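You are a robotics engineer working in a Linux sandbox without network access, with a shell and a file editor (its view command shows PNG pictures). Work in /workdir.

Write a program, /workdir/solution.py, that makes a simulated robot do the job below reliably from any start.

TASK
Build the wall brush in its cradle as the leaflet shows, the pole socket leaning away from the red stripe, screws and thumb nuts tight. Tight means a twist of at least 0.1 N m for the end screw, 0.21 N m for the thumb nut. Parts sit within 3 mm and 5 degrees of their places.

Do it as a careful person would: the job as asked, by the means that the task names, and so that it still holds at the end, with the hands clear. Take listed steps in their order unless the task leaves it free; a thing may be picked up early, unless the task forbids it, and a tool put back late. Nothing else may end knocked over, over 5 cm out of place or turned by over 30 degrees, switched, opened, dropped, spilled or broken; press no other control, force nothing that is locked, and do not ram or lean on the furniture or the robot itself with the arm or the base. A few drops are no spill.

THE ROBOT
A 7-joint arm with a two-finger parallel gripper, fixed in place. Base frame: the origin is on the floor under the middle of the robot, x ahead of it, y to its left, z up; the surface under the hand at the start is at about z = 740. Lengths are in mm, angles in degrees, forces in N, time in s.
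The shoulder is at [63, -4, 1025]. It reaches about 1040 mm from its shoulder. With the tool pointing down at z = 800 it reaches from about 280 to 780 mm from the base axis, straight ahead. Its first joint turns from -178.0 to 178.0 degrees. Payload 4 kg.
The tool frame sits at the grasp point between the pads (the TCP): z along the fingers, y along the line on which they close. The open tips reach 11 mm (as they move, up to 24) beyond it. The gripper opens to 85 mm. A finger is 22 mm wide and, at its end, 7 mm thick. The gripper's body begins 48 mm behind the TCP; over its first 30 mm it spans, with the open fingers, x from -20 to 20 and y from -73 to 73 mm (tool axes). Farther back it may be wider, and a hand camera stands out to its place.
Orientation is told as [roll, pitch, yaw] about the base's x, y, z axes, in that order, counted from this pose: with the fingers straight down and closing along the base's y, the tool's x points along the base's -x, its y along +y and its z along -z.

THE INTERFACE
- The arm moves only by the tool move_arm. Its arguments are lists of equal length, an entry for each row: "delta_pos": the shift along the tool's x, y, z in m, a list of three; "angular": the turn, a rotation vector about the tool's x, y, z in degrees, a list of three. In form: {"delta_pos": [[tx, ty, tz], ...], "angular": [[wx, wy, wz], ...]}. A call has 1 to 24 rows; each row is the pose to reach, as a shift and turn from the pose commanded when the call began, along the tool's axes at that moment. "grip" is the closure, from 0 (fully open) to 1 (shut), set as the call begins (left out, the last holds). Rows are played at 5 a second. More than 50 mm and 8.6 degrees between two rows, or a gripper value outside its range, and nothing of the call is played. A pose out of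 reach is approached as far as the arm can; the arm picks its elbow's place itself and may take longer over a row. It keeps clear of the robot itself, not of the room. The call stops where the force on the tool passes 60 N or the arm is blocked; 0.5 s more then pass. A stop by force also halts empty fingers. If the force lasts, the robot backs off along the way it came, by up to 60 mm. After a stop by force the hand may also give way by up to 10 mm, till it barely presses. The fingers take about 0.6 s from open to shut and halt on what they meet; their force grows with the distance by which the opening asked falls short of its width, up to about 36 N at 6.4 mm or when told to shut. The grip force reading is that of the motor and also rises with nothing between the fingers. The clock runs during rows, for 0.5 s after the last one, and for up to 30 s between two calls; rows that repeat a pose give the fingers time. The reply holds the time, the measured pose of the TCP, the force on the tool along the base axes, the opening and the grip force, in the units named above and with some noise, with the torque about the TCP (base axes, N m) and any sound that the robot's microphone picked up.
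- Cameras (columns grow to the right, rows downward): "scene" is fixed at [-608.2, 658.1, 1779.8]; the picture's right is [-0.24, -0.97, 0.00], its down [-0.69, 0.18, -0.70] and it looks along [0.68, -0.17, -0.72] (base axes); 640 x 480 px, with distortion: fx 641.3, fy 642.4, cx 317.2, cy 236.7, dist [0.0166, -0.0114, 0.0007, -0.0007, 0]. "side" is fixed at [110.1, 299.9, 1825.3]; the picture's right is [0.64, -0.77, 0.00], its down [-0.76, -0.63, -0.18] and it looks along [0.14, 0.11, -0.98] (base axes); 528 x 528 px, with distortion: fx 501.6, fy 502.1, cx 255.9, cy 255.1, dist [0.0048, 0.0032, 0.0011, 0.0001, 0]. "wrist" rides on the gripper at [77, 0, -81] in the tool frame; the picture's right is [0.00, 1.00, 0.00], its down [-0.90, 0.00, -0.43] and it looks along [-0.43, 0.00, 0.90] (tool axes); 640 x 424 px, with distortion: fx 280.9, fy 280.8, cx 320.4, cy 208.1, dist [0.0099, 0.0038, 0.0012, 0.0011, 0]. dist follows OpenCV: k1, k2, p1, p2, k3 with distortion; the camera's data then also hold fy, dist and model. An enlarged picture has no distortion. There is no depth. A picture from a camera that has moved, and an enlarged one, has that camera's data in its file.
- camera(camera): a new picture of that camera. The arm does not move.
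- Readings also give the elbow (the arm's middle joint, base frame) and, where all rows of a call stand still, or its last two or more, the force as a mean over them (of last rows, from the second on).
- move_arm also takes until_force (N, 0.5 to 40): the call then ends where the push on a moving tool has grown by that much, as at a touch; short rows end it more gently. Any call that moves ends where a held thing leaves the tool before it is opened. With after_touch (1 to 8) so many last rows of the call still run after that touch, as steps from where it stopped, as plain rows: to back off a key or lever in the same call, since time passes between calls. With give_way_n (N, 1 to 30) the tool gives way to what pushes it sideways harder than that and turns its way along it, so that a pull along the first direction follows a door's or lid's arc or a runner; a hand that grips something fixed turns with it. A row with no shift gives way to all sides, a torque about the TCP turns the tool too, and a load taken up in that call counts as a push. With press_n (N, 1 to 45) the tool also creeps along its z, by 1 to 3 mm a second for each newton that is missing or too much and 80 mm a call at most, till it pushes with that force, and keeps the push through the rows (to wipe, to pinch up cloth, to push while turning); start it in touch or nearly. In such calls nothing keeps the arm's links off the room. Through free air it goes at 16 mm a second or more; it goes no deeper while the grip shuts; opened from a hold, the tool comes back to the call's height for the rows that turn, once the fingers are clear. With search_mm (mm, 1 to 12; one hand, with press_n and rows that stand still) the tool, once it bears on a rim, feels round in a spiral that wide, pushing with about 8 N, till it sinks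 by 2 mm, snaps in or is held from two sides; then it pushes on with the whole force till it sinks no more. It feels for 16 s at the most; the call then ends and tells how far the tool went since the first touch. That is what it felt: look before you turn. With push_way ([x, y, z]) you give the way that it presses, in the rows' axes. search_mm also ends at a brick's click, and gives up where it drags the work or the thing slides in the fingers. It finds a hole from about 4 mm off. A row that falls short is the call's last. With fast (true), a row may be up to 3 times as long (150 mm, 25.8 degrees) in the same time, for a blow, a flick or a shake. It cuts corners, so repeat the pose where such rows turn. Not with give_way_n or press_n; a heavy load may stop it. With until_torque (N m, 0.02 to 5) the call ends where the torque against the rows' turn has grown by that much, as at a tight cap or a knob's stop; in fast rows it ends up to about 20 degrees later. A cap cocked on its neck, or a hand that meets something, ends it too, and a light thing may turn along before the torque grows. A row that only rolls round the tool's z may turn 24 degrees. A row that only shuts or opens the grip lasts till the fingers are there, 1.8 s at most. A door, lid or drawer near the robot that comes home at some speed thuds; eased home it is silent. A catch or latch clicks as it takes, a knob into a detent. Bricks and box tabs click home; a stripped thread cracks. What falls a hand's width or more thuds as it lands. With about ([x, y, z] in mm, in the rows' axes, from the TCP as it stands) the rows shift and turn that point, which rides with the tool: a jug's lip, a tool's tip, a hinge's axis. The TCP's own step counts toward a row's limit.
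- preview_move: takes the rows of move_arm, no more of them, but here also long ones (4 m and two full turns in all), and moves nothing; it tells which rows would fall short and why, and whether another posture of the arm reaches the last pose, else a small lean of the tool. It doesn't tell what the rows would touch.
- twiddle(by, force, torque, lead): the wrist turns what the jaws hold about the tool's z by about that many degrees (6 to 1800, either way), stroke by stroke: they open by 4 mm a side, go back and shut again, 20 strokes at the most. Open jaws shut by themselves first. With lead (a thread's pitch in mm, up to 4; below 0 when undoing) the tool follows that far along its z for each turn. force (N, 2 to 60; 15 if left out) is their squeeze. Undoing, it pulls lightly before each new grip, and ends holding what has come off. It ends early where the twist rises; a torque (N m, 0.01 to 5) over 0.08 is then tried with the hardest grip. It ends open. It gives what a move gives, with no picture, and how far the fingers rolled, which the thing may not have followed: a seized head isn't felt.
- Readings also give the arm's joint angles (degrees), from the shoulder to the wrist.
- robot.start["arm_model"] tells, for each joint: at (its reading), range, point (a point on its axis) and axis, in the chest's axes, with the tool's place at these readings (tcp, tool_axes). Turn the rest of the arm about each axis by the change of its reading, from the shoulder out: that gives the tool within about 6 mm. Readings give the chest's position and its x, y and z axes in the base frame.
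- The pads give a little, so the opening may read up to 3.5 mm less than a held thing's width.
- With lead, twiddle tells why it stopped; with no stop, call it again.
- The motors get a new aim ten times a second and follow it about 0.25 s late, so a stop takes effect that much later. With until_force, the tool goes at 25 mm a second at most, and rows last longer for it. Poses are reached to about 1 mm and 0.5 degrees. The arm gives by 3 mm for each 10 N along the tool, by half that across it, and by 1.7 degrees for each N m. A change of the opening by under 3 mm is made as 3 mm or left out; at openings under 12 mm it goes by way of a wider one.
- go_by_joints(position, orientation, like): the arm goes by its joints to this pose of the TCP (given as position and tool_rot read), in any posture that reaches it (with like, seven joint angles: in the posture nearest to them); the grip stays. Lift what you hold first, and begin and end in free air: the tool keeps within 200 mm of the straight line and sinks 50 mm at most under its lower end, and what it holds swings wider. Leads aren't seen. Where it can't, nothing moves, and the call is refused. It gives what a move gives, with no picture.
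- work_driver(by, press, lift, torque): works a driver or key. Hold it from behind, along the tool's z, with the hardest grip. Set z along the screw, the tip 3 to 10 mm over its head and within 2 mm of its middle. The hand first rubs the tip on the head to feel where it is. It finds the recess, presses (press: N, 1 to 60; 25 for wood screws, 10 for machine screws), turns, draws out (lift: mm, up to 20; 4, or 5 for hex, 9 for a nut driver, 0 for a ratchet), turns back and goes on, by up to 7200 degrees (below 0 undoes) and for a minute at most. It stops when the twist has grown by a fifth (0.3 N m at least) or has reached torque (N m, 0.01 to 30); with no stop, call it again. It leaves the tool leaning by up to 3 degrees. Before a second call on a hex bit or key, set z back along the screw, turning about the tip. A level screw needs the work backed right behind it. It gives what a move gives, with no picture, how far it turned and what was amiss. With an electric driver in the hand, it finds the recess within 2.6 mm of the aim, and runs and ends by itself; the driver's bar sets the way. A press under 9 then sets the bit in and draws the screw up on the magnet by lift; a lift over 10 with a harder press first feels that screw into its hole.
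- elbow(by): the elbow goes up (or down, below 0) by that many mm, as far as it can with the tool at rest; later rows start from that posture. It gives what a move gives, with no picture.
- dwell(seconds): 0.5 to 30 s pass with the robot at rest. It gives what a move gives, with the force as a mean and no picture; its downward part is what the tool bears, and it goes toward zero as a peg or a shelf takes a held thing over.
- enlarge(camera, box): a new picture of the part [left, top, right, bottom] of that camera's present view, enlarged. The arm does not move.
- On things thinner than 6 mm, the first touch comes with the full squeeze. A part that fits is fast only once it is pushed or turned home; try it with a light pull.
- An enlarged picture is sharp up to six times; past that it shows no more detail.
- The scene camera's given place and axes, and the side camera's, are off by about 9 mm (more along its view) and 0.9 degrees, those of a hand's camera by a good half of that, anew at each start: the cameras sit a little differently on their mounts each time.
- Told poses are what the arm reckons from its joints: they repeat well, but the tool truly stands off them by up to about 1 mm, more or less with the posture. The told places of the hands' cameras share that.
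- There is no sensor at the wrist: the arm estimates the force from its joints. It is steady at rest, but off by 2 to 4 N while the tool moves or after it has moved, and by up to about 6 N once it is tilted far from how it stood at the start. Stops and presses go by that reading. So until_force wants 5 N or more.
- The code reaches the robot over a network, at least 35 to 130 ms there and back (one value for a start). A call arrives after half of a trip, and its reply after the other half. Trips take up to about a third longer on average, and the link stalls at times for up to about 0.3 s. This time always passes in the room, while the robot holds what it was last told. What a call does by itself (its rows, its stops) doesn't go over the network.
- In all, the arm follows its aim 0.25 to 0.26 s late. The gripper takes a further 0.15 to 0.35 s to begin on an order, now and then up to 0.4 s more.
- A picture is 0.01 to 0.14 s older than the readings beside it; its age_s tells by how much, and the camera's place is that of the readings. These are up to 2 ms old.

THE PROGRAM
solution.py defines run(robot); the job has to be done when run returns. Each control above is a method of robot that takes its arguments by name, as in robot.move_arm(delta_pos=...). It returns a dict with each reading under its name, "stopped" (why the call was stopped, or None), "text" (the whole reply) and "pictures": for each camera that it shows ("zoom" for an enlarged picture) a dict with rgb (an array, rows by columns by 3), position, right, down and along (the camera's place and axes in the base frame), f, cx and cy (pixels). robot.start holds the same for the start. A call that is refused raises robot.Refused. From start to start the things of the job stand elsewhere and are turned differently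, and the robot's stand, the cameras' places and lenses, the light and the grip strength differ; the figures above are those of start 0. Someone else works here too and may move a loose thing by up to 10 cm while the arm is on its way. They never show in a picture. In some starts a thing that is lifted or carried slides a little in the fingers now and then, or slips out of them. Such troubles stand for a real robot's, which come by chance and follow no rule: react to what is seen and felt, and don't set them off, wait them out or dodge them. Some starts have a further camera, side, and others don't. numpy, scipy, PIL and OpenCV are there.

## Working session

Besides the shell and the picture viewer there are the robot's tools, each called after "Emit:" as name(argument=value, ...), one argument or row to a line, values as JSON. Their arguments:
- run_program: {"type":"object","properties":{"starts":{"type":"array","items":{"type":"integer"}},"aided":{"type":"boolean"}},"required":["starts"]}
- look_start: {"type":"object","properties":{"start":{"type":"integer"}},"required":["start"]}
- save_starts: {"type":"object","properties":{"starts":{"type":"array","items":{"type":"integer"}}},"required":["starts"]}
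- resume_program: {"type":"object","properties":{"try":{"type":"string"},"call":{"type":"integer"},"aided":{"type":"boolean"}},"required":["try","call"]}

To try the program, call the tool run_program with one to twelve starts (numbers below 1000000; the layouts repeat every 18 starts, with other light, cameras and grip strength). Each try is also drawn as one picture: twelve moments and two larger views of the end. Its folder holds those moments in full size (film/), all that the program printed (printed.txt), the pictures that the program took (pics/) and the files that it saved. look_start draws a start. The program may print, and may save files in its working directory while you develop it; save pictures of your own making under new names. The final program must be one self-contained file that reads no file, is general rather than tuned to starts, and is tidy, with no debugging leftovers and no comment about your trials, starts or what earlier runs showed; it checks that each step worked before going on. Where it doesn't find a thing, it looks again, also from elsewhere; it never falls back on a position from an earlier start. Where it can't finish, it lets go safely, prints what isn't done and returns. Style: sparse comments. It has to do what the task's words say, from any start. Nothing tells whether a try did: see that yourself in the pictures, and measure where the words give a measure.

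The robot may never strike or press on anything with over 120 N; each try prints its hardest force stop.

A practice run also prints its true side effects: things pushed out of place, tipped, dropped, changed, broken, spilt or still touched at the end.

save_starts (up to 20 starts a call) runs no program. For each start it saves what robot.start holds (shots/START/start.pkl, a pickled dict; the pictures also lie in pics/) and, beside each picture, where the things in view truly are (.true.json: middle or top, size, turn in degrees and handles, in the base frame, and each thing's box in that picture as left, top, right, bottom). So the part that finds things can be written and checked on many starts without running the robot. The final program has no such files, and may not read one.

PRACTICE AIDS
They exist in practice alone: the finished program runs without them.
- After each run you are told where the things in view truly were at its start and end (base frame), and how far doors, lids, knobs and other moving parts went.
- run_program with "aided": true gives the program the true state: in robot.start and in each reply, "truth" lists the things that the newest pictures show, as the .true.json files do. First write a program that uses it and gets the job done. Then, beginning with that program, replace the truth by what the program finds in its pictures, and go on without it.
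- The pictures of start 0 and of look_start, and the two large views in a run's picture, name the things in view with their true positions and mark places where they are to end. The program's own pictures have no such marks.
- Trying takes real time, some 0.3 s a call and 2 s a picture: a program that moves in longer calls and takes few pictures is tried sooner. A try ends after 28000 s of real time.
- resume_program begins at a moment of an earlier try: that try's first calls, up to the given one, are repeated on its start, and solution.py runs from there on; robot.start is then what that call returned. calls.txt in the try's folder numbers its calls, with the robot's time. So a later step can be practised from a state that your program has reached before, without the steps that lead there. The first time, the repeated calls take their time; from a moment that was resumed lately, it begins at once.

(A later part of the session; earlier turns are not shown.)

```bash
cd /workdir; cat dev/p7_bench.py dev/p8_hand.py
```

```text
# ---------------------------------------------------------------- looking about

def surround(point, radius):
    return np.asarray(point) + radius * np.r_[np.eye(3)[:2], -np.eye(3)[:2]]


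class Bench:
    """Knows what stands where, moves the hand between these things and looks for them."""

    def __init__(self, robot):
        self.arm = Arm(robot)
        self.eye = Eye(self.arm)
        self.things, self.cradle, self.outline = [], None, None
        self.level, self.unknown = TABLE_TOP, TALLEST
        self.held, self.in_hand = None, None

    def others(self, *without):
        return [thing for thing in self.things if thing is not self.held and thing not in without]

    def obstacles(self, *without, sunk=0.0):
        return boxes_of(self.others(*without)) + [box(3000, 3000, (0, self.level + self.unknown - sunk))]

    def bulk(self):
        """Points on the hand and on what it holds."""
        points = np.r_[finger_points(round(self.arm.opening)), BODY_POINTS]
        if self.held:
            points = np.r_[points, skin(placed(self.in_hand, self.held.shape.boxes), 14)]
        return points

    def travel(self, goal):
        self.arm.travel(goal, self.bulk(), self.obstacles())

    def view_of(self, shape, pose, margin=10.0):
        corners = skin(placed(pose, [(centre, half + margin) for centre, half in shape.boxes]), 40)
        return self.eye.look(corners)

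    def vantage(self, point, away, skip=0):
        """A free pose from which the camera looks steeply down on the point."""
        arm, sight = self.arm, apply(turn(y=-18), UP)
        outward, now = bearing(point - arm.shoulder), yaw_and_lean(arm.pose)[0]
        choices = []
        for spin, out, side in itertools.product(range(-120, 121, 30), range(0, 50, 8), (-12, 0, 12)):
            yaw, lean = outward - 180 + spin, polar(out, outward) + polar(side, outward + 90)
            pose = tool_pose((0, 0, 0), yaw, lean)
            pose[:3, 3] = point - apply(pose, self.eye.mount[:3, 3] + away * sight)
            slant = np.degrees(np.arccos(-(pose[:3, :3] @ sight)[2]))
            choices.append((slant + 0.3 * norm(lean) + 0.06 * abs(wrap(yaw - now)), pose))
        poses = np.array([pose for _, pose in sorted(choices, key=lambda choice: choice[0])])
        points, boxes = self.bulk(), self.obstacles()
        free = (pose for pose in poses[arm.slack(poses) > 3] if arm.clearance(pose, points, boxes)[0] > 25)
        for pose in itertools.islice(free, skip, None):
            return pose
        raise Trouble('there is no place to look from')

    def survey(self, radius=560.0, side=-90.0):
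        """Pictures of the whole table, taken along an arc."""
        arm, views = self.arm, []
        bearings = self.middle + np.linspace(-42, 58, 7) * -np.sign(side)
        if abs(wrap(bearing(arm.pose[:3, 3] - arm.shoulder) - bearings[0])) > 50:
            bearings = bearings[::-1]
        for angle in bearings:
            pose = tool_pose([*(arm.shoulder[:2] + polar(radius, angle)), self.level + 340], angle + side)
            self.travel(pose)
            views.append(self.eye.look(apply(pose, [[160, -350, 340], [160, 350, 340], [-200, 0, 340]])))
        return views

    def get_bearings(self):
        """Finds the cradle, calibrates the camera on its stripe and charts the table."""
        arm, scene = self.arm, self.arm.robot.start['pictures']['scene']
        rgb, camera = scene['rgb'].astype(float), camera_pose(scene)
        rows, cols = np.nonzero((rgb[..., 2] > 1.5 * rgb[..., 0]) & (rgb[..., 2] > 40))
        rays = np.c_[cols - scene['cx'], rows - scene['cy'], np.full(len(rows), scene['f'])] @ camera[:3, :3].T
        blue = camera[:3, 3] + rays * ((self.level + 15 - camera[2, 3]) / rays[:, 2:]) - arm.shoulder
        blue = blue[norm(blue[:, :2]) < 950]
        self.middle = bearing(np.median(blue, 0) if len(blue) > 50 else arm.pose[:3, 3] - arm.shoulder)
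        arm.line(shift(z=max(self.level + 350 - arm.pose[2, 3], 1)) @ arm.pose)
        arm.raise_elbow()
        arm.mend_posture()
        for radius, side in SURVEYS:
            self.things, self.unknown, self.eye.error = [], TALLEST, np.eye(4)
            views = self.survey(radius, side)
            self.eye.balance_on(views)
            plan = Plan(shift(*arm.shoulder[:2], self.level) @ turn(z=self.middle - 90) @ shift(y=560), (600, 380), 3)
            try:
                cradle = find_cradle(plan, views)
                self.things = [Thing(LEAFLET, find_leaflet(cradle, views)),
                               Thing(DRIVER, plan.match(DRIVER, views)[0][1])]
                self.unknown = 100.0
                cradle = self.calibrate(cradle)
            except Trouble as trouble:
                print(f'{trouble}; looking again')
                continue
            self.cradle, self.level = Thing(CRADLE, cradle, built=True), cradle[2, 3]
            self.things, self.unknown = [self.cradle], 0.0
            return self.chart(views)
        raise Trouble('the cradle was not found')

    def calibrate(self, cradle):
        stripe, views = apply(cradle, [0, -34, 8]), []
        facing = bearing(stripe - self.arm.shoulder) - 180
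        for spin, x, y, height in [(135, 0, 0, 160), (90, 0, -140, 160), (90, 0, 140, 160), (45, 0, 0, 160),
                                   (0, -110, 0, 130), (-45, 0, 0, 160), (-90, 0, 0, 260), (-135, 0, 0, 160)]:
            pose = tool_pose(stripe, facing + spin) @ shift(-x, -y, -height)
            if self.arm.slack(pose)[0] > 1 and self.arm.clearance(pose, self.bulk(), self.obstacles())[0] > 15:
                self.travel(pose)
                views.append(self.eye.look(apply(cradle, [[x, y, 8] for x in (-125, 125) for y in (-60, 45)])))
        cradle, share = calibrate(self.eye, views, cradle)
        note('calibrated', untwist(self.eye.error), untwist(cradle), share, len(views))  #dev
        if share < 0.6 or len(views) < 4:
            raise Trouble('the stripe was not seen well')
        return cradle

    def chart(self, views):
        """Replaces what is known of the loose things by what these pictures show."""
        cradle = self.cradle.pose
        self.outline = find_table(cradle, views)
        self.things = [thing for thing in self.things if thing.built or thing is self.held]
        self.things.append(Thing(LEAFLET, find_leaflet(cradle, views)))
        for shape, count in STOCK.items():
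            count -= sum(thing.shape is shape for thing in self.things)
            if count:
                plan = Plan(cradle @ shift(y=-20), (620, 330), 3 if shape.radius > 20 else 2)
                found = spot(shape, plan, views, self.others(), self.outline, count)
                note('chart', shape.name, [round(mark, 2) for mark, _ in found], *[err(shape, pose) for _, pose in found[:count]])  #dev
                for mark, pose in found[:count]:
                    if mark > (0.12 if shape is SCREW else 0.4):
                        self.things.append(Thing(shape, pose))
                        if shape is TOOL_BLOCK and not any(thing.shape is DRIVER for thing in self.things):
                            self.things.append(Thing(DRIVER, pose @ shift(z=6)))

    def sight(self, thing):
        """Looks at a loose thing from here; True if it is about where it was thought to be."""
        view = self.view_of(thing.shape, thing.pose)
        veils = boxes_of([other for other in self.others() if other.pose is not thing.pose])
        pose, mark = refine(thing.shape, thing.pose, [view], veils)
        note('sight', thing.shape.name, mark, untwist(inv(thing.pose) @ pose), err(thing.shape, pose), show=(view, thing.shape, pose))  #dev
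        if mark > 0.45:
            thing.pose = pose
        return mark > 0.45

    def search(self, thing):
        """Looks round the place from which a thing has gone; it is forgotten if it is not there."""
        self.things.remove(thing)
        shape, middle = thing.shape, np.r_[thing.place[:2], self.level]
        for skip in (0, 9):
            self.unknown = 100.0
            try:
                self.travel(self.vantage(middle, 330, skip))
            finally:
                self.unknown = 0.0
            view = self.eye.look(surround(middle, 130 + shape.radius))
            plan = Plan(shift(*middle), [135 + shape.radius] * 2, 3 if shape.radius > 20 else 1.5)
            found = spot(shape, plan, [view], self.others(), self.outline, 1)
            note('search', shape.name, [round(mark, 2) for mark, _ in found])  #dev
            if found and found[0][0] > (0.2 if shape is SCREW else 0.55):
                thing.pose = found[0][1]
                self.things.append(thing)
                return

    def loose(self, shape):
        """The nearest thing of this kind that is not built in yet."""
        for arc in SURVEYS + [None]:
            found = [thing for thing in self.things if thing.shape is shape and not thing.built]
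            if found:
                return min(found, key=lambda thing: norm(thing.place - self.cradle.place))
            if arc:
                self.chart(self.survey(*arc))
        raise Trouble(f'no {shape.name} was found')


# ---------------------------------------------------------------- grasps

Grasp = collections.namedtuple('Grasp', 'pose width cost final')


def pinch(width, floor, spin, lean, x=0.0):
    """The tool's pose in a part's frame, with the lowest corner of the fingers at the height of floor."""
    tips = shift(x, 0, floor + 11 * abs(np.sin(np.radians(lean)))) @ turn(z=spin) @ turn(y=lean) @ TOOL_DOWN
    return tips @ shift(z=-fingertip(width))


def grasps(shape):
    """Ways to hold a part; those that are not final only serve to fetch it nearer."""
    def tilted(lean):
        return abs(lean) * (1 if lean > 0 else 1.6)

    if shape in (FRAME, BACK):
        return [Grasp(pinch(50, 2, spin, lean, x), 50, tilted(lean) + abs(x) / 3, True)
                for spin in (0, 180) for lean in range(-24, 33, 4) for x in (0, -12, 12, -24, 24, -40, 40)
                if shape is FRAME or abs(x) < 30]
    if shape is SOCKET:
        return [Grasp(TUBE @ shift(z=66) @ turn(z=spin) @ turn(y=lean) @ TOOL_DOWN, 30,
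                      0.3 * abs(wrap(spin - 90, 180)) + 0.3 * tilted(lean)
                      + 0.5 * slope(TUBE @ turn(z=spin) @ turn(y=lean)), True)
                for spin in range(0, 360, 15) for lean in range(-45, 46, 5)]
    if shape is NUT:
        return [Grasp(pinch(28, 6, spin, lean), 28, tilted(lean), lean == 0)
                for spin in range(0, 360, 15) for lean in (0, 6, 12, 18, 26, -8, -16)]
    if shape is SCREW:
        return [screw_pinch(spin, lean) for spin in range(0, 360, 90) for lean in range(-36, 37, 4)]
    if shape is DRIVER:
        return [Grasp(shift(z=160) @ turn(z=spin) @ TOOL_DOWN, 28, 0, True) for spin in range(0, 360, 60)]
    return [Grasp(pinch(46 if spin % 180 else 36, 39.5, spin, lean), 46 if spin % 180 else 36, tilted(lean),
                  spin % 180 == 0 and -16 <= lean <= 28)
            for spin in range(0, 360, 90) for lean in range(-28, 41, 4)]


def screw_pinch(spin, lean):
    """By the head, or else end to end; the more the pads lean, the nearer their low corner takes it."""
    width, along = (26, 13) if spin % 180 else (11, 22.7)
    pose, point = pinch(width, 0.6, spin, lean), apply(SCREW_AXIS, [0, 0, along])
    corner = -np.sign(lean) * max(11 - 3 / max(abs(np.sin(np.radians(lean))), 0.1), 0)
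    level = pose[:3, 0] * [1, 1, 0]
    pose = shift(*level * (apply(inv(pose), point)[0] - corner) / (level @ level)) @ pose
    final = spin == 180 and -32 <= lean <= -8
    return Grasp(pose, width, abs(lean + 20) if final else abs(lean) + 25 * (width > 11), final)


def turned(shape, pose):
    """The poses of a part that are as good as this one."""
    if shape is SCREW:
        return [pose @ SCREW_AXIS @ turn(z=angle) @ inv(SCREW_AXIS) for angle in range(0, 360, 10)]
    step = shape.period or 15
    return [pose @ turn(z=angle) for angle in range(0, 360, step)]


# ---------------------------------------------------------------- taking and putting

SPARE = 16.0


class Handler(Bench):
    """Takes things up and puts them down."""

    def hover(self, shape, pose, grasp):
        """The tool's pose before it goes down to the grasp."""
        return pose @ grasp.pose @ shift(z=-(58 if shape in (SOCKET, DRIVER) else 42))

    def room(self, poses, opening, boxes):
        """The fingers' clearance, or that of the body of the hand less a margin."""
        return min(self.arm.clearance(poses, finger_points(opening), boxes).min(),
                   self.arm.clearance(poses, BODY_POINTS, boxes).min() - 5)

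    def pickings(self, thing, pose, choices):
        """Those grasps that the arm can make on the thing at this pose, each with a cost."""
        arm, boxes = self.arm, self.obstacles(thing, sunk=10)
        tools = np.array([[pose @ grasp.pose, self.hover(thing.shape, pose, grasp)] for grasp in choices])
        slack = arm.slack(tools).reshape(-1, 2).min(1)
        out = []
        for i in sorted(np.flatnonzero(slack > 2), key=lambda i: choices[i].cost)[:90]:
            way = [tools[i, 0], tools[i, 0] @ shift(z=-20), tools[i, 1]]
            room = self.room(way, choices[i].width + SPARE, boxes)
            if room > 1:
                out.append((choices[i].cost + 3 * max(8 - room, 0) + max(10 - slack[i], 0), choices[i]))
        return out

    def choose(self, pickings, targets, boxes, limit=160):
        """The best grasp and target, as (cost, grasp, target), or None."""
        if not pickings:
            return None
        pairs = [(cost, grasp, target) for cost, grasp in pickings for target in targets]
        tools = np.array([target @ grasp.pose for _, grasp, target in pairs])
        slack = np.minimum(self.arm.slack(tools), self.arm.slack(shift(z=45) @ tools))
        costs = np.array([pair[0] for pair in pairs]) + 0.7 * np.maximum(20 - slack, 0)
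        best = None
        for i in [i for i in np.argsort(costs) if slack[i] > 3][:limit]:
            if best and costs[i] > best[0]:
                break
            _, grasp, target = pairs[i]
            room = self.room([tools[i], shift(z=45) @ tools[i]], grasp.width + 12, boxes)
            cost = costs[i] + 2 * max(14 - room, 0)
            if room > 2 and (not best or cost < best[0]):
                best = cost, grasp, target
        return best

    def free_places(self, thing):
        """Poses on the bare table that are easy to reach, the best first."""
        plan = Plan(self.cradle.pose, (460, 260), 20)
        points = plan.points(0).reshape(-1, 3)
        boxes = boxes_of(self.others(thing))
        room = np.min([distance(points + UP * z, boxes) for z in (5, 45, 90)], 0)
        room = np.minimum(room, inset(self.outline, points))
        small = min(thing.shape.radius, 30)
        cost = (np.maximum(small + 50 - room, 0) * 4 + np.abs(norm((points - self.arm.shoulder)[:, :2]) - 560)
                + 0.25 * norm(points - thing.place))
        cloud = skin(thing.shape.boxes, 12)
        for point in points[[i for i in np.argsort(cost) if room[i] > small + 12][:40]]:
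            poses = [shift(*point) @ turn(z=yaw) for yaw in range(0, 360, 20)]
            yield [pose for pose in poses if distance(apply(pose, cloud), boxes).min() > 12
                   and inset(self.outline, apply(pose, cloud)).min() > 0]

    def plan(self, thing, targets):
        """A grasp and where to go with it: one of the targets, or first a place on the table."""
        choices, base = grasps(thing.shape), [other for other in self.things if other.built and other.shape is not SOCKET]
        finals = [grasp for grasp in choices if grasp.final]
        beyond = self.obstacles(thing, *base) + self.bulwarks(thing.shape, base)
        direct = self.choose(self.pickings(thing, thing.pose, finals), targets, beyond)
        note('plan', thing.shape.name, direct and (round(direct[0]), untwist(direct[1].pose @ TOOL_DOWN)))  #dev
        if direct and direct[0] < 60:
            return direct[1], direct[2], True
        pickings = self.pickings(thing, thing.pose, choices)
        for places in self.free_places(thing) if pickings else ():
            options = []
            for place in places:
                first = self.choose(pickings, [place], self.obstacles(thing, sunk=16), 12)
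                then = first and self.choose(self.pickings(thing, place, sorted(finals, key=lambda g: g.cost)[:30]),
                                             targets, beyond)
                if then and (not direct or then[0] < direct[0] - 20):
                    options.append((first[0] + 2 * then[0], first[1], place))
            if options:
                return min(options, key=lambda option: option[0])[1:] + (False,)
        if direct:
            return direct[1], direct[2], True
        raise Trouble(f'the {thing.shape.name} cannot be reached')

    def bulwarks(self, shape, base):
        """What of the brush is in the hand's way as this part goes on."""
        return boxes_of(base if shape in (SCREW, DRIVER) else [])

    def take(self, shape, targets):
        """Grips a loose part so that it can go to one of the targets, and returns that target."""
        arm = self.arm
        for _ in range(8):
            thing = self.loose(shape)
            grasp, target, direct = self.plan(thing, targets)
            planned = thing.pose
            if abs(arm.asked - grasp.width - SPARE) > 1:
                arm.grip(grasp.width + SPARE)
            self.travel(self.hover(shape, thing.pose, grasp))
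            if not self.sight(thing):
                self.search(thing)
            elif gap(planned, thing.pose)[0] < 6 and (gap(planned, thing.pose)[1] < 12 or shape is NUT):
                self.pick(thing, grasp)
                if direct:
                    return target
                self.set_down(target)
        raise Trouble(f'the {shape.name} could not be taken')

    def pick(self, thing, grasp):
        arm, goal = self.arm, thing.pose @ grasp.pose
        arm.line(self.hover(thing.shape, thing.pose, grasp) @ shift(z=8))
        if arm.line(goal, step=4, until_force=9):
            raise Trouble(f'the fingers met something at the {thing.shape.name}')
        if gap(arm.pose, goal)[0] > 0.7:
            arm.settle(goal, 0.5)
        arm.grip(0)
        note('pick', thing.shape.name, arm.opening, arm.reply['gripper_force'], arm.force, untwist(inv(goal) @ arm.pose))  #dev
        if not -4 < arm.opening - grasp.width < 2:
            arm.grip(grasp.width + SPARE)
            raise Trouble(f'the fingers did not close on the {thing.shape.name}')
        askew = untwist(inv(goal) @ arm.pose) * [1, 0, 1, 0, 1, 0]
        self.held, self.in_hand, arm.load = thing, inv(grasp.pose @ twist(askew)), arm.opening
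        arm.line(arm.within_reach(shift(z=82 if thing.shape is DRIVER else 14) @ arm.pose), step=6)
        self.check_hold()

    def tool_for(self, pose):
        return pose @ inv(self.in_hand)

    def check_hold(self):
        """Measures how the part sits in the fingers."""
        shape = self.held.shape
        if shape.solids:
            return self.check_outline()
        view = self.view_of(shape, self.arm.pose @ self.in_hand, 6)
        pose, share = fit(shape, self.in_hand, [view], (1.5, 1.5, 0.5, 0.5, 0.5, 1), held=True)
        loose, better = fit(shape, self.in_hand, [view], (5, 5, 5, 8, 8, 8), (7, 4, 2, 1, 0.6), held=True)
        note('hold', shape.name, share, untwist(inv(self.in_hand) @ pose), better, untwist(inv(self.in_hand) @ loose), err(shape, self.arm.pose @ pose), show=(view, shape, view.tool @ pose))  #dev
        if better > share + 0.2:
            pose, share = loose, better
        if share < 0.35:
            raise Trouble(f'the {shape.name} is not seen in the fingers')
        self.in_hand = pose

    def check_outline(self):
        shape, pose = self.held.shape, self.arm.pose @ self.in_hand
        view = self.eye.look(surround(pose[:3, 3], 25))
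        spread = (1.5, 1.2, 0.5, 0, 1.5, 5) if shape is SCREW else (3, 3, 0.3, 0.7, 0.7, 0)
        pose, mark = snug(shape, view.tool @ self.in_hand, view, spread)
        note('outline', shape.name, mark, untwist(inv(view.tool @ self.in_hand) @ pose), err(shape, pose), show=(view, shape, pose))  #dev
        if mark < 0.3:
            raise Trouble(f'the {shape.name} is not seen in the fingers')
        self.in_hand = inv(view.tool) @ pose

    def lower(self, target, force=8.0):
        """Sinks the part straight onto the target till it bears; returns how far it stays above."""
        arm, goal = self.arm, self.tool_for(target)
        height = arm.pose[2, 3] - goal[2, 3]
        steps = np.r_[np.arange(height - 3, 3, -3), np.arange(min(3, height - 0.5), -4, -0.8)]
        stopped = arm.play([shift(z=z) @ goal for z in steps], until_force=force)
        note('lower', self.held.shape.name, stopped and stopped[:30], arm.force, untwist(inv(target) @ arm.pose @ self.in_hand))  #dev
        return arm.pose[2, 3] - goal[2, 3]

    def feel_in(self, target, reach, press=10.0):
        """Feels round for the opening with the part bearing on its rim; returns how far it stays above."""
        arm = self.arm
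        arm.play([arm.pose], rest=1, press_n=press, search_mm=reach, push_way=(-arm.pose[2, :3]).tolist())
        note('feel', arm.reply['text'].replace('\n', ' | ')[:60], arm.reply['stopped'], arm.reply['text'][-300:].replace('\n', ' | '), arm.force, untwist(inv(target) @ arm.pose @ self.in_hand))  #dev
        return arm.pose[2, 3] - self.tool_for(target)[2, 3]

    def seat(self, target, height):
        """Brings the part home from this height above its place."""
        for reach in (3, 5):
            self.arm.settle(self.tool_for(shift(z=height) @ target))
            if self.lower(target) < 1.8 or self.feel_in(target, reach) < 1.8:
                return
            self.arm.line(self.tool_for(shift(z=height + 6) @ target), step=8)
            self.check_hold()
        raise Trouble(f'the {self.held.shape.name} did not go home')

    def release(self, pose):
        arm, thing = self.arm, self.held
        thing.pose, self.held = pose, None
        arm.grip(arm.opening + 12)
        arm.line(arm.within_reach(arm.pose @ shift(z=-(58 if thing.shape in (SOCKET, DRIVER) else 30))), step=10)
        return thing

    def set_down(self, place):
        """Puts the part on the bare table."""
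        self.travel(self.arm.within_reach(self.tool_for(shift(z=22) @ place)))
        self.arm.line(self.tool_for(shift(z=9) @ place))
        self.lower(place)
        self.release(place)

    def recover(self):
        """Frees the hand after a step that went wrong."""
        arm, thing = self.arm, self.held
        if thing and arm.load is None:
            last = arm.pose @ self.in_hand
            self.held, thing.pose = None, shift(*last[:2, 3], self.level) @ turn(z=heading(last))
            arm.grip(40)
            self.search(thing)
        elif thing:
            arm.line(arm.within_reach(shift(z=45) @ arm.pose), step=8)
            if thing.shape is DRIVER:
                return
            picking = [(0, Grasp(inv(self.in_hand), arm.opening, 0, False))]
            for places in self.free_places(thing):
                choice = self.choose(picking, places, self.obstacles(thing, sunk=16))
                if choice:
                    return self.set_down(choice[2])
            raise Trouble(f'there is no room to put the {thing.shape.name} down')
        else:
            arm.line(arm.within_reach(arm.pose @ shift(z=-45)), step=10)
```

```bash
cd /workdir; cat dev/p9_job.py dev/devrun.py dev/build.py dev/off.py dev/lay.py dev/n.sh dev/e5.py dev/e6.py; nproc; ls runs
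```

```text
# ---------------------------------------------------------------- the job

SCREW_TWIST, NUT_TWIST = 0.25, 0.32
NUT_START, NUT_TRAVEL, NUT_PITCH, STROKE = 30.5, 7.5, 1.25, 75.0


class Job(Handler):
    def built(self, shape):
        return [thing for thing in self.things if thing.shape is shape and thing.built]

    def remeasure(self, thing, around=None, spread=(2, 2, 0.05, 0.02, 0.02, 0.6)):
        """Fits a built part afresh from where the hand is."""
        view = self.view_of(thing.shape, thing.pose) if around is None else self.eye.look(around)
        veils = boxes_of(self.others(thing, self.cradle))
        if self.held:
            veils += placed(self.arm.pose @ self.in_hand, self.held.shape.boxes)
        pose, share = fit(thing.shape, thing.pose, [view], spread, (4, 2, 1, 0.6), veils)
        note('remeasure', thing.shape.name, share, untwist(inv(thing.pose) @ pose), err(thing.shape, pose), show=(view, thing.shape, pose))  #dev
        if share > 0.4:
            thing.pose = pose
        return share > 0.4

    def alike(self, shape, pose, like):
        return min(turned(shape, pose), key=lambda other: gap(other, like)[1])

    def lay_frame(self):
        target = self.take(FRAME, turned(FRAME, self.cradle.pose @ shift(z=LEDGE)))
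        self.travel(self.tool_for(shift(z=26) @ target))
        self.check_hold()
        self.seat(target, 12)
        frame = self.release(self.cradle.pose @ shift(z=LEDGE))
        frame.built = True
        self.remeasure(frame)

    def set_block(self, shape, x):
        frame = self.built(FRAME)[0]
        target = self.take(shape, turned(shape, frame.pose @ shift(x, 0, 12 - 38)))
        self.travel(self.tool_for(shift(z=62) @ target))
        self.arm.line(self.tool_for(shift(z=50) @ target))
        self.check_hold()
        self.remeasure(frame, surround(apply(frame.pose, [x, 0, 12]), 80))
        target = self.alike(shape, frame.pose @ shift(x, 0, 12 - 38), target)
        self.arm.settle(self.tool_for(shift(z=42) @ target), 0.9)
        if self.arm.line(self.tool_for(shift(z=19) @ target), step=3, until_force=8):
            raise Trouble('the bristles missed the window')
        self.seat(target, 15)
        block = self.release(target)
        block.built = True
        self.remeasure(block)

    def lay_back(self):
        frame = self.built(FRAME)[0]
        target = self.take(BACK, turned(BACK, frame.pose @ shift(z=12)))
        self.travel(self.tool_for(shift(z=30) @ target))
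        self.check_hold()
        self.seat(target, 13)
        back = self.release(frame.pose @ shift(z=12))
        back.built = True
        self.travel(self.vantage(back.place, 280))
        self.remeasure(back)

    def find_head(self, head):
        """Measures where a screw's head stands; False if there is none."""
        view = self.eye.look(surround(head.place, 20))
        veils = placed(self.arm.pose @ self.in_hand, self.held.shape.boxes) if self.held else ()
        pose, mark = snug(HEAD, head.pose, view, (2, 2, 0.3, 0, 0, 0), veils)
        note('head', mark, untwist(inv(head.pose) @ pose), show=(view, HEAD, pose))  #dev
        if mark > 0.5:
            head.pose = pose
        return mark > 0.5

    def stand_screw(self, x):
        back = self.built(BACK)[0]

        def sunk(depth):
            return back.pose @ shift(x, 0, BACK.top - depth) @ inv(SCREW_AXIS)

        target = self.take(SCREW, turned(SCREW, sunk(4)))
        self.travel(self.tool_for(shift(z=36) @ target))
        self.check_hold()
        self.seat(self.alike(SCREW, sunk(8), target), 13)
        self.things.remove(self.release(sunk(17)))
        head = Thing(HEAD, back.pose @ shift(x, 0, BACK.top + 9), built=True)
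        if not self.find_head(head):
            raise Trouble('the screw does not stand in its hole')
        self.things.append(head)

    def square_to(self, pose, roll=0.0):
        """The pose turned about its z till, with the held part there, the last joint stands near roll."""
        poses = [pose @ turn(z=angle) for angle in range(0, 360, 10)]
        joints = self.arm.posture([self.tool_for(option) for option in poses])[0]
        return poses[np.abs(joints[:, 6] - roll).argmin()]

    def take_driver(self):
        arm = self.arm
        for _ in range(5):
            block, driver = self.loose(TOOL_BLOCK), self.loose(DRIVER)
            driver.pose = planned = block.pose @ shift(z=6)
            pickings = self.pickings(driver, planned, grasps(DRIVER))
            if not pickings:
                break
            grasp = min(pickings, key=lambda item: item[0] + abs(arm.posture(planned @ item[1].pose)[0][0, 6]) / 20)[1]
            arm.grip(grasp.width + SPARE)
            self.travel(self.hover(DRIVER, planned, grasp))
            if not self.sight(block):
                self.search(block)
            elif max(gap(planned, block.pose @ shift(z=6))) < 6:
                driver.pose = block.pose @ shift(z=6)
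                return self.pick(driver, grasp)
        raise Trouble('the screwdriver could not be taken')

    def drive_screw(self, index):
        arm, head = self.arm, self.built(HEAD)[index]
        if not self.held:
            self.take_driver()
        for _ in range(3):
            self.travel(self.tool_for(self.square_to(shift(z=30) @ head.pose)))
            self.check_hold()
            if not self.find_head(head):
                raise Trouble('the screw head is not seen')
            arm.settle(self.tool_for(self.square_to(shift(z=6) @ head.pose)), 0.7)
            for _ in range(6):
                stopped = arm.call('work_driver', by=3600, press=10, lift=4, torque=SCREW_TWIST)['stopped']
                if stopped:
                    break
            tip = apply(inv(self.built(BACK)[0].pose), (arm.pose @ self.in_hand)[:3, 3])[2] - BACK.top
            note('driven', stopped, tip, arm.reply['moment'])  #dev
            arm.line(shift(z=30) @ arm.pose, step=6)
            arm.unwind()
            head.pose[2, 3] = self.built(BACK)[0].place[2] + BACK.top + np.clip(tip + 2.8, 4, 9)
            if stopped and 'twist' in stopped and tip < 3:
                return
        raise Trouble('the screw did not come tight')

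    def stow_driver(self):
        arm, block = self.arm, self.loose(TOOL_BLOCK)
        hole = block.pose @ shift(z=6)
        target = min(turned(TOOL_BLOCK, hole), key=lambda pose: abs(arm.posture(self.tool_for(pose))[0][0, 6]))
        self.travel(self.tool_for(shift(z=84) @ target))
        self.check_hold()
        if not self.sight(block):
            self.search(block)
            raise Trouble('the tool block has moved')
        target = self.alike(TOOL_BLOCK, block.pose @ shift(z=6), target)
        self.seat(target, 70)
        self.release(target)

    def set_socket(self):
        back = self.built(BACK)[0]
        self.take(SOCKET, [back.pose @ shift(z=BACK.top)])
        self.travel(self.tool_for(back.pose @ shift(z=BACK.top + 42)))
        self.check_hold()
        self.remeasure(back)
        self.seat(back.pose @ shift(z=BACK.top), 25)
        socket = self.release(back.pose @ shift(z=BACK.top))
        socket.built = True
        self.remeasure(socket)

    def stroke_start(self, x):
        """The tool's pose on a nut just started, such that a stroke from there clears the socket's tube."""
        nut, spin = self.built(BACK)[0].pose @ shift(x, 0, NUT_START), 55 if x < 0 else 200
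        return min((nut @ pinch(28, 6, spin + side, 0) for side in (0, 180)),
                   key=lambda pose: abs(self.arm.posture(pose @ turn(z=STROKE / 2))[0][0, 6]))

    def start_nut(self, x):
        back = self.built(BACK)[0]

        def target():
            return shift(*apply(back.pose, [x, 0, NUT_START])) @ turn(z=heading(self.stroke_start(x) @ self.in_hand))

        self.take(NUT, turned(NUT, back.pose @ shift(x, 0, NUT_START)))
        self.travel(self.tool_for(shift(z=32) @ target()))
        self.check_hold()
        self.remeasure(back)
        self.seat(target(), 10)
        nut = self.held
        nut.pose, nut.built, self.held, self.arm.load = target(), True, None, None
        self.stroke(self.arm.pose, NUT_TWIST)

    def stroke(self, start, torque, by=STROKE):
        """Turns a nut by one stroke and rolls back; returns how far it went and whether the twist rose."""
        arm = self.arm
        reply = arm.call('twiddle', by=by, force=15, torque=torque, lead=NUT_PITCH)
        arm.asked = arm.opening
        rolled = untwist(inv(start) @ arm.pose)[5]
        arm.play([start @ turn(z=angle) for angle in np.linspace(rolled, 0, 6)[1:]])
        return reply['fingers rolled'], 'twist' in (reply['stopped'] or '')

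    def tighten_nut(self, index):
        arm, nut = self.arm, self.built(NUT)[index]
        start = self.stroke_start(STUDS[index])
        if gap(arm.pose, start)[0] > 5:
            arm.grip(28 + SPARE)
            self.travel(shift(z=35) @ start)
        arm.line(start, step=5)
        sunk, firm = 0.0, 0
        while firm < 2 and sunk < 1.5 * NUT_TRAVEL:
            rolled, rose = self.stroke(shift(z=-min(sunk, NUT_TRAVEL)) @ start, NUT_TWIST)
            sunk, firm = sunk + rolled / 360 * NUT_PITCH, firm + 1 if rose else 0
        self.stroke(shift(z=-min(sunk, NUT_TRAVEL)) @ start, NUT_TWIST + 0.15, 30)
        arm.line(shift(z=25) @ start, step=8)
        seated = shift(z=-NUT_TRAVEL) @ self.built(BACK)[0].pose @ shift(STUDS[index], 0, NUT_START)
        view = self.view_of(NUT, seated)
        pose, share = fit(NUT, seated, [view], (0.5, 0.5, 5, 0.02, 0.02, 0.02))
        note('nut', sunk, firm, share, untwist(inv(seated) @ pose), err(NUT, pose), show=(view, NUT, pose))  #dev
        if share < 0.35 or pose[2, 3] - seated[2, 3] > 2.5:
            raise Trouble('the thumb nut is not down on the socket')
        nut.pose = seated

    def stand_back(self):
        self.travel(self.vantage(self.built(BACK)[0].place, 330))

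    def steps(self):
        blocks = zip((WHITE, BLACK, YELLOW, BLACK, WHITE), WINDOWS)
        return ([('finding the parts', self.get_bearings), ('the frame', self.lay_frame)]
                + [(f'the {shape.name} at {x}', functools.partial(self.set_block, shape, x)) for shape, x in blocks]
                + [('the back', self.lay_back)]
                + [(f'the screw at {x}', functools.partial(self.stand_screw, x)) for x in SCREW_HOLES]
                + [(f'tightening the screw at {x}', functools.partial(self.drive_screw, i))
                   for i, x in enumerate(SCREW_HOLES)]
                + [('putting the screwdriver back', self.stow_driver), ('the socket', self.set_socket)]
                + [step for i, x in enumerate(STUDS) for step in (
                    (f'the thumb nut at {x}', functools.partial(self.start_nut, x)),
                    (f'tightening the thumb nut at {x}', functools.partial(self.tighten_nut, i)))]
                + [('taking the hand away', self.stand_back)])

    def attempt(self, name, step, tries=5):
        for left in reversed(range(tries)):
            try:
                return step()
            except Trouble as trouble:
                print(f'{name}: {trouble}')
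                note('TROUBLE', name, trouble)  #dev
                if not left:
                    raise
                self.recover()


import pickle, base64, time, traceback
np.set_printoptions(suppress=True, precision=1, linewidth=200)
NM={'brush frame':FRAME,'brush back':BACK,'vinyl bristle block':WHITE,'concrete bristle block':BLACK,'grout bristle block':YELLOW,'pole socket':SOCKET,'thumb nut':NUT,'tool block':TOOL_BLOCK,'end screw':SCREW,'frame rest':REST,'screw block':SCREW_BLOCK,'leaflet':LEAFLET,'cross screwdriver':DRIVER}
SHAPES={s.name:s for s in list(NM.values())+[CRADLE,HEAD]}
DEV=dict(n=0,truth=[],log=[],shown=0)
def err(shape,pose):
    c=[t for t in DEV['truth'] if NM.get(t['name']) is shape]
    if not c: return ''
    pts=skin(shape.boxes,50); mid=apply(pose,(pts.min(0)+pts.max(0))/2)
    t=min(c,key=lambda t:norm(mid-t['centre']))
    return f"[true {np.array(t['centre'])-mid} y{wrap(t['yaw']-heading(pose),shape.period or 1e-9):.0f} t{t['tilt']}]"
def note(*a,show=None):
    line=f"{DEV['n']} "+' '.join(f'{x:.2f}' if isinstance(x,(float,np.floating)) else str(x) for x in a)
    open('notes.txt','a').write(line+'\n')
    if show:
        v,sh,T=show; im=np.clip(v.colours[...,::-1],0,255).astype(np.uint8).copy()
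        for p in v.project(apply(T,silhouette(v,sh,T,())[0] if sh.solids else sh.rim)):
            if abs(p).max()<5000: cv2.circle(im,(int(round(p[0]*16)),int(round(p[1]*16))),10,(0,255,0),-1,cv2.LINE_AA,4)
        cv2.imwrite(f"fit_{DEV['n']:04d}_{a[0]}.jpg",im)
class Proxy:
    def __init__(s,robot): s._r=robot; s.clock=0; s.start=robot.start; s.Refused=robot.Refused
    def __getattr__(s,name):
        f=getattr(s._r,name)
        def g(**k):
            DEV['n']+=1
            r=f(**k); s.clock=r.get('clock') or s.clock
            if r.get('position') is not None: open('moves.txt','a').write(f"{DEV['n']} {name} {len(k.get('delta_pos',[]))} {np.array(k.get('delta_pos',[[0]])[-1])*1000} {np.array(k.get('angular',[[0]])[-1])} -> {r['position']} {r['tool_rot']} F{r['contact_force']} M{r.get('moment')} w{r['gripper_width']} q{r['joint angles']} {r['stopped'] or ''}\n")
            if r.get('truth') and r.get('pictures'): DEV['truth']=r['truth']
            if name not in('move_arm','enlarge','elbow') and (name!='twiddle' or r['stopped']): note(name,k,r['text'][:900].replace('\n',' | '))
            elif r.get('stopped') and 'until_force' not in k: note('stopped',r['stopped'])
            for l in r['text'].split('\n'):
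                if 'sound' in l or 'thud' in l or 'click' in l: note('sound',l[:200])
            return r
        return g
def dump(job,i):
    st=dict(i=i,n=DEV['n'],things=[(t.shape.name,t.pose,t.built) for t in job.things],error=job.eye.error,balance=job.eye.balance,
            outline=job.outline,level=job.level,middle=job.middle,asked=job.arm.asked,load=job.arm.load,
            held=job.things.index(job.held) if job.held else None,in_hand=job.in_hand,extra=getattr(job,'extra',None),reply={k:v for k,v in job.arm.reply.items() if k not in('pictures','truth')},
            start={k:(v if k!='pictures' else {'wrist':dict(v['wrist'],rgb=v['wrist']['rgb'].shape)}) for k,v in job.arm.robot.start.items() if k!='truth'})
    pickle.dump(st,open(f"ck_{DEV['n']:04d}_{i}.pkl",'wb'))
def restore(robot,st):
    now=robot.start; s=st['start']; s['pictures']['wrist']['rgb']=np.zeros(s['pictures']['wrist']['rgb'],np.uint8)
    robot.start=s; job=Job(robot)
    job.arm.read(now if now.get('position') is not None else st.get('reply',{})); job.extra=st.get('extra')
    job.things=[Thing(SHAPES[n],p,b) for n,p,b in st['things']]; job.cradle=job.things[0]
    job.eye.error,job.eye.balance,job.outline,job.level,job.middle,job.unknown=st['error'],st['balance'],st['outline'],st['level'],st['middle'],0.0
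    job.arm.asked,job.arm.load,job.in_hand=st['asked'],st['load'],st['in_hand']; job.held=None if st['held'] is None else job.things[st['held']]
    DEV['n']=st['n']; return job
def run(robot):
    robot=Proxy(robot); first=0
    if STATE: st=pickle.loads(base64.b64decode(STATE)); job=restore(robot,st); first=st['i']
    else: job=Job(robot)
    DEV['job']=job
    if 'experiment' in globals(): return experiment(job)
    for i,(name,step) in enumerate(job.steps()):
        if i<first or i>=LAST: continue
        t0=time.time()
        try: job.attempt(name,step) if hasattr(job,'attempt') else step()
        except Trouble as e:
            print('FAILED',name,e); note('FAILED',name,e); dump(job,i); return
        note('== done',name,job.arm.robot.clock,round(time.time()-t0),round(time.process_time())); dump(job,i+1)
"""build.py final | dev [last] [ck.pkl] [experiment.py]"""
import sys,glob,base64
src=''.join(open(f).read() for f in sorted(glob.glob('/workdir/dev/p[1-9]*_*.py')))
if sys.argv[1]=='final':
    src=''.join(l for l in src.splitlines(True) if not l.rstrip().endswith('#dev'))
else:
    a=sys.argv[2:]; last=[int(x) for x in a if x.isdigit()]; ck=[x for x in a if x.endswith('.pkl')]; ex=[x for x in a if x.endswith('.py')]
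    src+=open('/workdir/dev/devrun.py').read()+f"\nLAST={last[0] if last else 99}\nSTATE={base64.b64encode(open(ck[0],'rb').read()) if ck else None!r}\n"
    for e in ex: src+=open(e).read()
compile(src,'solution.py','exec'); open('/workdir/solution.py','w').write(src)
import os; os.chdir('/tmp')
exec(open('/workdir/dev/load.py').read())
exec(open('/workdir/dev/devrun.py').read())
class R0:
    start={}; Refused=Exception
def offline(ck):
    st=pickle.load(open(ck,'rb')); r=R0(); r.start={}
    return restore(r,st)
def note(*a,show=None): print(*a)

import json
def picture(job,f,opening):
    m=json.load(open(f[:-4]+'.json')); m['rgb']=cv2.imread(f)[...,::-1]; return View(job.eye,m,opening)
def drawsil(v,items,crop=None):
    im=np.clip(v.colours[...,::-1],0,255).astype(np.uint8).copy()
    for sh,T,col in items:
        for p in v.project(apply(T,silhouette(v,sh,T,())[0])): cv2.circle(im,(int(round(p[0]*16)),int(round(p[1]*16))),9,col,-1,cv2.LINE_AA,4)
    if crop:
        c=v.project(items[0][1][:3,3]); k=scale_at(v,items[0][1][:3,3])*crop/160
        im=cv2.warpAffine(im,np.array([[k,0,c[0]-160*k],[0,k,c[1]-160*k]]),(320,320),flags=cv2.WARP_INVERSE_MAP|cv2.INTER_LINEAR)
    return im
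# synthetic jobs from the saved starts (planning tests only)
exec(open('/workdir/dev/off.py').read())
from tr import things as true_things
STRIPE=[(304,446),(375,375),(456,380),(430,375),(445,375),(445,446),(370,426),(445,304),(339,410),(386,441),(375,446),(304,446),(410,340),(447,287),(410,340),(445,375),(303,437),(430,199)]
def layout(i,rng=None,jig=0):
    s=pickle.load(open(f'/workdir/shots/{i}/start.pkl','rb')); r=R0(); r.start=s; job=Job(r)
    rng=rng or np.random.default_rng(i)
    C=shift(*STRIPE[i],740)@turn(z=-90 if i==17 else -45)@shift(y=34)
    job.cradle=Thing(CRADLE,C,True); job.unknown=0; job.things=[job.cradle,Thing(LEAFLET,C@shift(-40,228))]
    job.outline=apply(C,[[560,-200,0],[560,450,0],[-560,450,0],[-560,-200,0]])[:,:2]
    T=true_things(i); names=[t['name'] for t in T]
    for t in T:
        sh=NM.get(t['name'])
        if sh in(None,LEAFLET,DRIVER): continue
        P=shift(*t['centre'][:2],740)@turn(z=rng.uniform(0,360) if sh is SCREW else t['yaw'])
        if sh is SOCKET: P=P@shift(y=-15)
        if sh is FRAME: P=shift(z=12)@P
        job.things.append(Thing(sh,P))
    if 'screw block' not in names: job.things.append(Thing(SCREW_BLOCK,C@shift(250,-34)))
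    if 'tool block' not in names:
        for k in range(200):
            P=C@shift(rng.uniform(340,420),rng.uniform(-80,80))@turn(z=rng.uniform(60,120))
            if distance(apply(P,skin(TOOL_BLOCK.boxes,20)),boxes_of(job.things)).min()>15: break
        job.things.append(Thing(TOOL_BLOCK,P))
    job.things.append(Thing(DRIVER,[t for t in job.things if t.shape is TOOL_BLOCK][0].pose@shift(z=6)))
    if jig:
      for t in job.things:
        if t.shape in (SCREW,NUT,SOCKET,WHITE,BLACK,YELLOW):
          for k in range(50):
            P=shift(*rng.uniform(-jig,jig,2))@t.pose@turn(z=rng.uniform(0,360))
            c=apply(P,skin(t.shape.boxes,12))
            if distance(c,boxes_of(job.others(t))).min()>20 and inset(job.outline,c).min()>0 and 245<norm((P[:3,3]-job.arm.shoulder)[:2])<860: t.pose=P; break
    return job
def assemble(job):
    F=job.cradle.pose@shift(z=LEDGE); xs={WHITE:[-96,96],BLACK:[-48,48],YELLOW:[0]}
    for t in job.things:
        if t.shape is FRAME: t.pose,t.built=F,True
        if t.shape is BACK: t.pose,t.built=F@shift(z=12),True
        if t.shape in xs: t.pose,t.built=F@shift(xs[t.shape].pop(),0,-26),True
if __name__=='__main__':
  for i in range(18):
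    job=layout(i); C=inv(job.cradle.pose)
    print(i,int(norm((job.cradle.place-job.arm.shoulder)[:2])),[(t.shape.name[:6],*apply(C,t.place)[:2].astype(int).tolist()) for t in job.things if t.shape in(SCREW,NUT,SOCKET,TOOL_BLOCK)],set(t['tilt'] for t in true_things(i) if t['name']=='end screw'))
#!/bin/bash
# short view of a try's notes
sed -E 's/\| (gripper_force|joint angles|elbow|chest position|chest axes|clock|tool_rot): [^|]*//g; s/stopped in row [0-9]+: the force o/F/' /workdir/runs/$1/notes.txt | cut -c1-${2:-230}
def tru(name):
    return [(t['centre'],t['yaw'],t['tilt']) for t in DEV['truth'] if t['name']==name]
def shot(job,tag,head):
    arm=job.arm
    pose=arm.pose@job.in_hand
    v=job.eye.look(np.r_[surround(pose[:3,3],22),surround(apply(pose,[0,0,115]),20)])
    note('whole',tag,untwist(job.in_hand),tru('cross screwdriver'),tru('end screw'),show=(v,DRIVER,pose))
    pickle.dump((v.tool,arm.pose,job.in_hand,head.pose,arm.opening),open(f"w_{DEV['n']}.pkl",'wb'))
def experiment(job):
    arm=job.arm
    job.take_driver()
    for head in job.built(HEAD):
      for k in range(8):
        def over(h):
            tip=job.in_hand[:3,3]
            poses=[tool_pose(head.place+UP*h,y)@shift(*-tip) for y in range(0,360,10)]
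            return poses[np.abs(arm.posture(poses)[0][:,6]-60).argmin()]
        job.travel(over(22))
        shot(job,'far',head)
        job.check_hold(); job.find_head(head)
        arm.settle(over(5),0.5,job.in_hand[:3,3])
        note('tip off',(arm.pose@job.in_hand)[:3,3]-head.place, job.in_hand[:3,3])
        shot(job,'near',head)
        r=arm.call('work_driver',by=500,press=10,lift=4,torque=0.25)
        note('after',(arm.pose@job.in_hand)[:3,3]-head.place, r['text'].replace('\n',' | ')[-200:])
        shot(job,'after',head)
        tip=(arm.pose@job.in_hand)[2,3]-job.built(BACK)[0].place[2]-15
        arm.line(shift(z=20)@arm.pose,step=6); arm.unwind()
        if r['stopped'] and 'twist' in r['stopped']: break
        if not r['stopped']: head.pose[2,3]-=r['turned']/360
LOG=[]
def keep(job,tag,pts):
    v=job.eye.look(pts); LOG.append(dict(tag=tag,pic=job.arm.reply['pictures']['zoom'],w=job.arm.opening,truth=job.arm.reply.get('truth')))
    pickle.dump(LOG,open('log.pkl','wb')); return v
def drop(job,thing,height,tilt):
    arm=job.arm
    picks=job.pickings(thing,thing.pose,grasps(thing.shape))
    g=min(picks,key=lambda p:p[0]+10*(not p[1].final))[1]
    arm.grip(g.width+SPARE); job.travel(job.hover(thing.shape,thing.pose,g)); job.sight(thing); job.pick(thing,g)
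    for places in job.free_places(thing):
        opts=[shift(z=height)@p@turn(*tilt) for p in places]
        opts=[o for o in opts if arm.slack(job.tool_for(o))[0]>8 and arm.clearance(job.tool_for(o),job.bulk(),job.obstacles())[0]>10]
        if opts: break
    o=min(opts,key=lambda o:gap(job.tool_for(o),arm.pose)[1])
    job.travel(job.tool_for(o))
    if thing.shape is DRIVER:
        sc=arm.robot.start['pictures']['scene'] if 'scene' in arm.robot.start['pictures'] else None
    job.held=None; arm.grip(min(arm.opening+30,85)); arm.call('dwell',seconds=1)
    thing.pose=shift(*o[:2,3],740); thing.shape=Shape(thing.shape.name,'x',10,rectangle(90,90),boxes=[box(45,45,(0,50))])
    job.unknown=0
    arm.line(arm.within_reach(shift(z=60)@arm.pose)); job.travel(job.vantage(thing.place,300))
    keep(job,'far '+thing.shape.name,surround(thing.place,190))
    c=[t for t in DEV['truth'] if NM.get(t['name']) and NM[t['name']].name==thing.shape.name]
    t=min(c,key=lambda t:norm(np.array(t['centre'])-thing.place)); note('landed',o[:3,3],t)
    thing.pose=shift(*t['centre'][:2],740)
    big=thing.shape.name=='screwdriver'
    job.travel(job.vantage(thing.place+UP*10,230 if big else 190))
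    keep(job,'near '+thing.shape.name,surround(thing.place+UP*10,110 if big else 85 if 'sock' in thing.shape.name else 45))
    if big:
        for d in (-1,1):
            for a in (0,90):
                keep(job,'end',surround(thing.place+d*np.r_[polar(85,t['yaw']+a),0],22))
        thing.shape.boxes=[box(100,100,(0,35))]
def experiment(job):
    for shape,h,tilt in [(DRIVER,12,(0,22,0)),(WHITE,70,(25,0,0)),(BLACK,70,(0,30,0)),(YELLOW,70,(-25,0,0)),(BLACK,70,(10,5,0)),(NUT,80,(35,0,0)),(NUT,80,(8,0,0)),(SOCKET,80,(-25,0,0))]:
        try: drop(job,job.loose(shape),h,tilt)
        except Exception as e:
            note('exc',traceback.format_exc()[-300:])
            if job.held: job.held=None; job.arm.grip(85)
            job.arm.line(job.arm.within_reach(shift(z=80)@job.arm.pose))
    job.unknown=100
    for v in job.survey():
        LOG.append(dict(tag='survey',pic=dict(rgb=v.rgb.astype(np.uint8),f=v.f,cx=v.centre[0],cy=v.centre[1],position=(v.tool@job.eye.told_mount)[:3,3],right=(v.tool@job.eye.told_mount)[:3,0],down=(v.tool@job.eye.told_mount)[:3,1],along=(v.tool@job.eye.told_mount)[:3,2]),w=v.opening,truth=DEV['truth']))
    pickle.dump(LOG,open('log.pkl','wb'))
    for t in job.things:
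        if t.shape.tint=='x': t.shape=SHAPES[t.shape.name]
    dump(job,1)
2
002_start0
003_start1
004_start1
005_start22
005_start30
006_start36
006_start4
006_start43
006_start53
007_start0
008_start0
008_start17
008_start4
009_start0
009_start17
009_start4
010_start0
010_start17
010_start4
010_start8
011_start17
012_start17
013_start17
014_start17
015_start17
016_start17
017_start17
018_start17
019_start17
020_start19
020_start20
020_start21
020_start23
020_start24
020_start25
020_start26
020_start27
021_start19
022_start19
```

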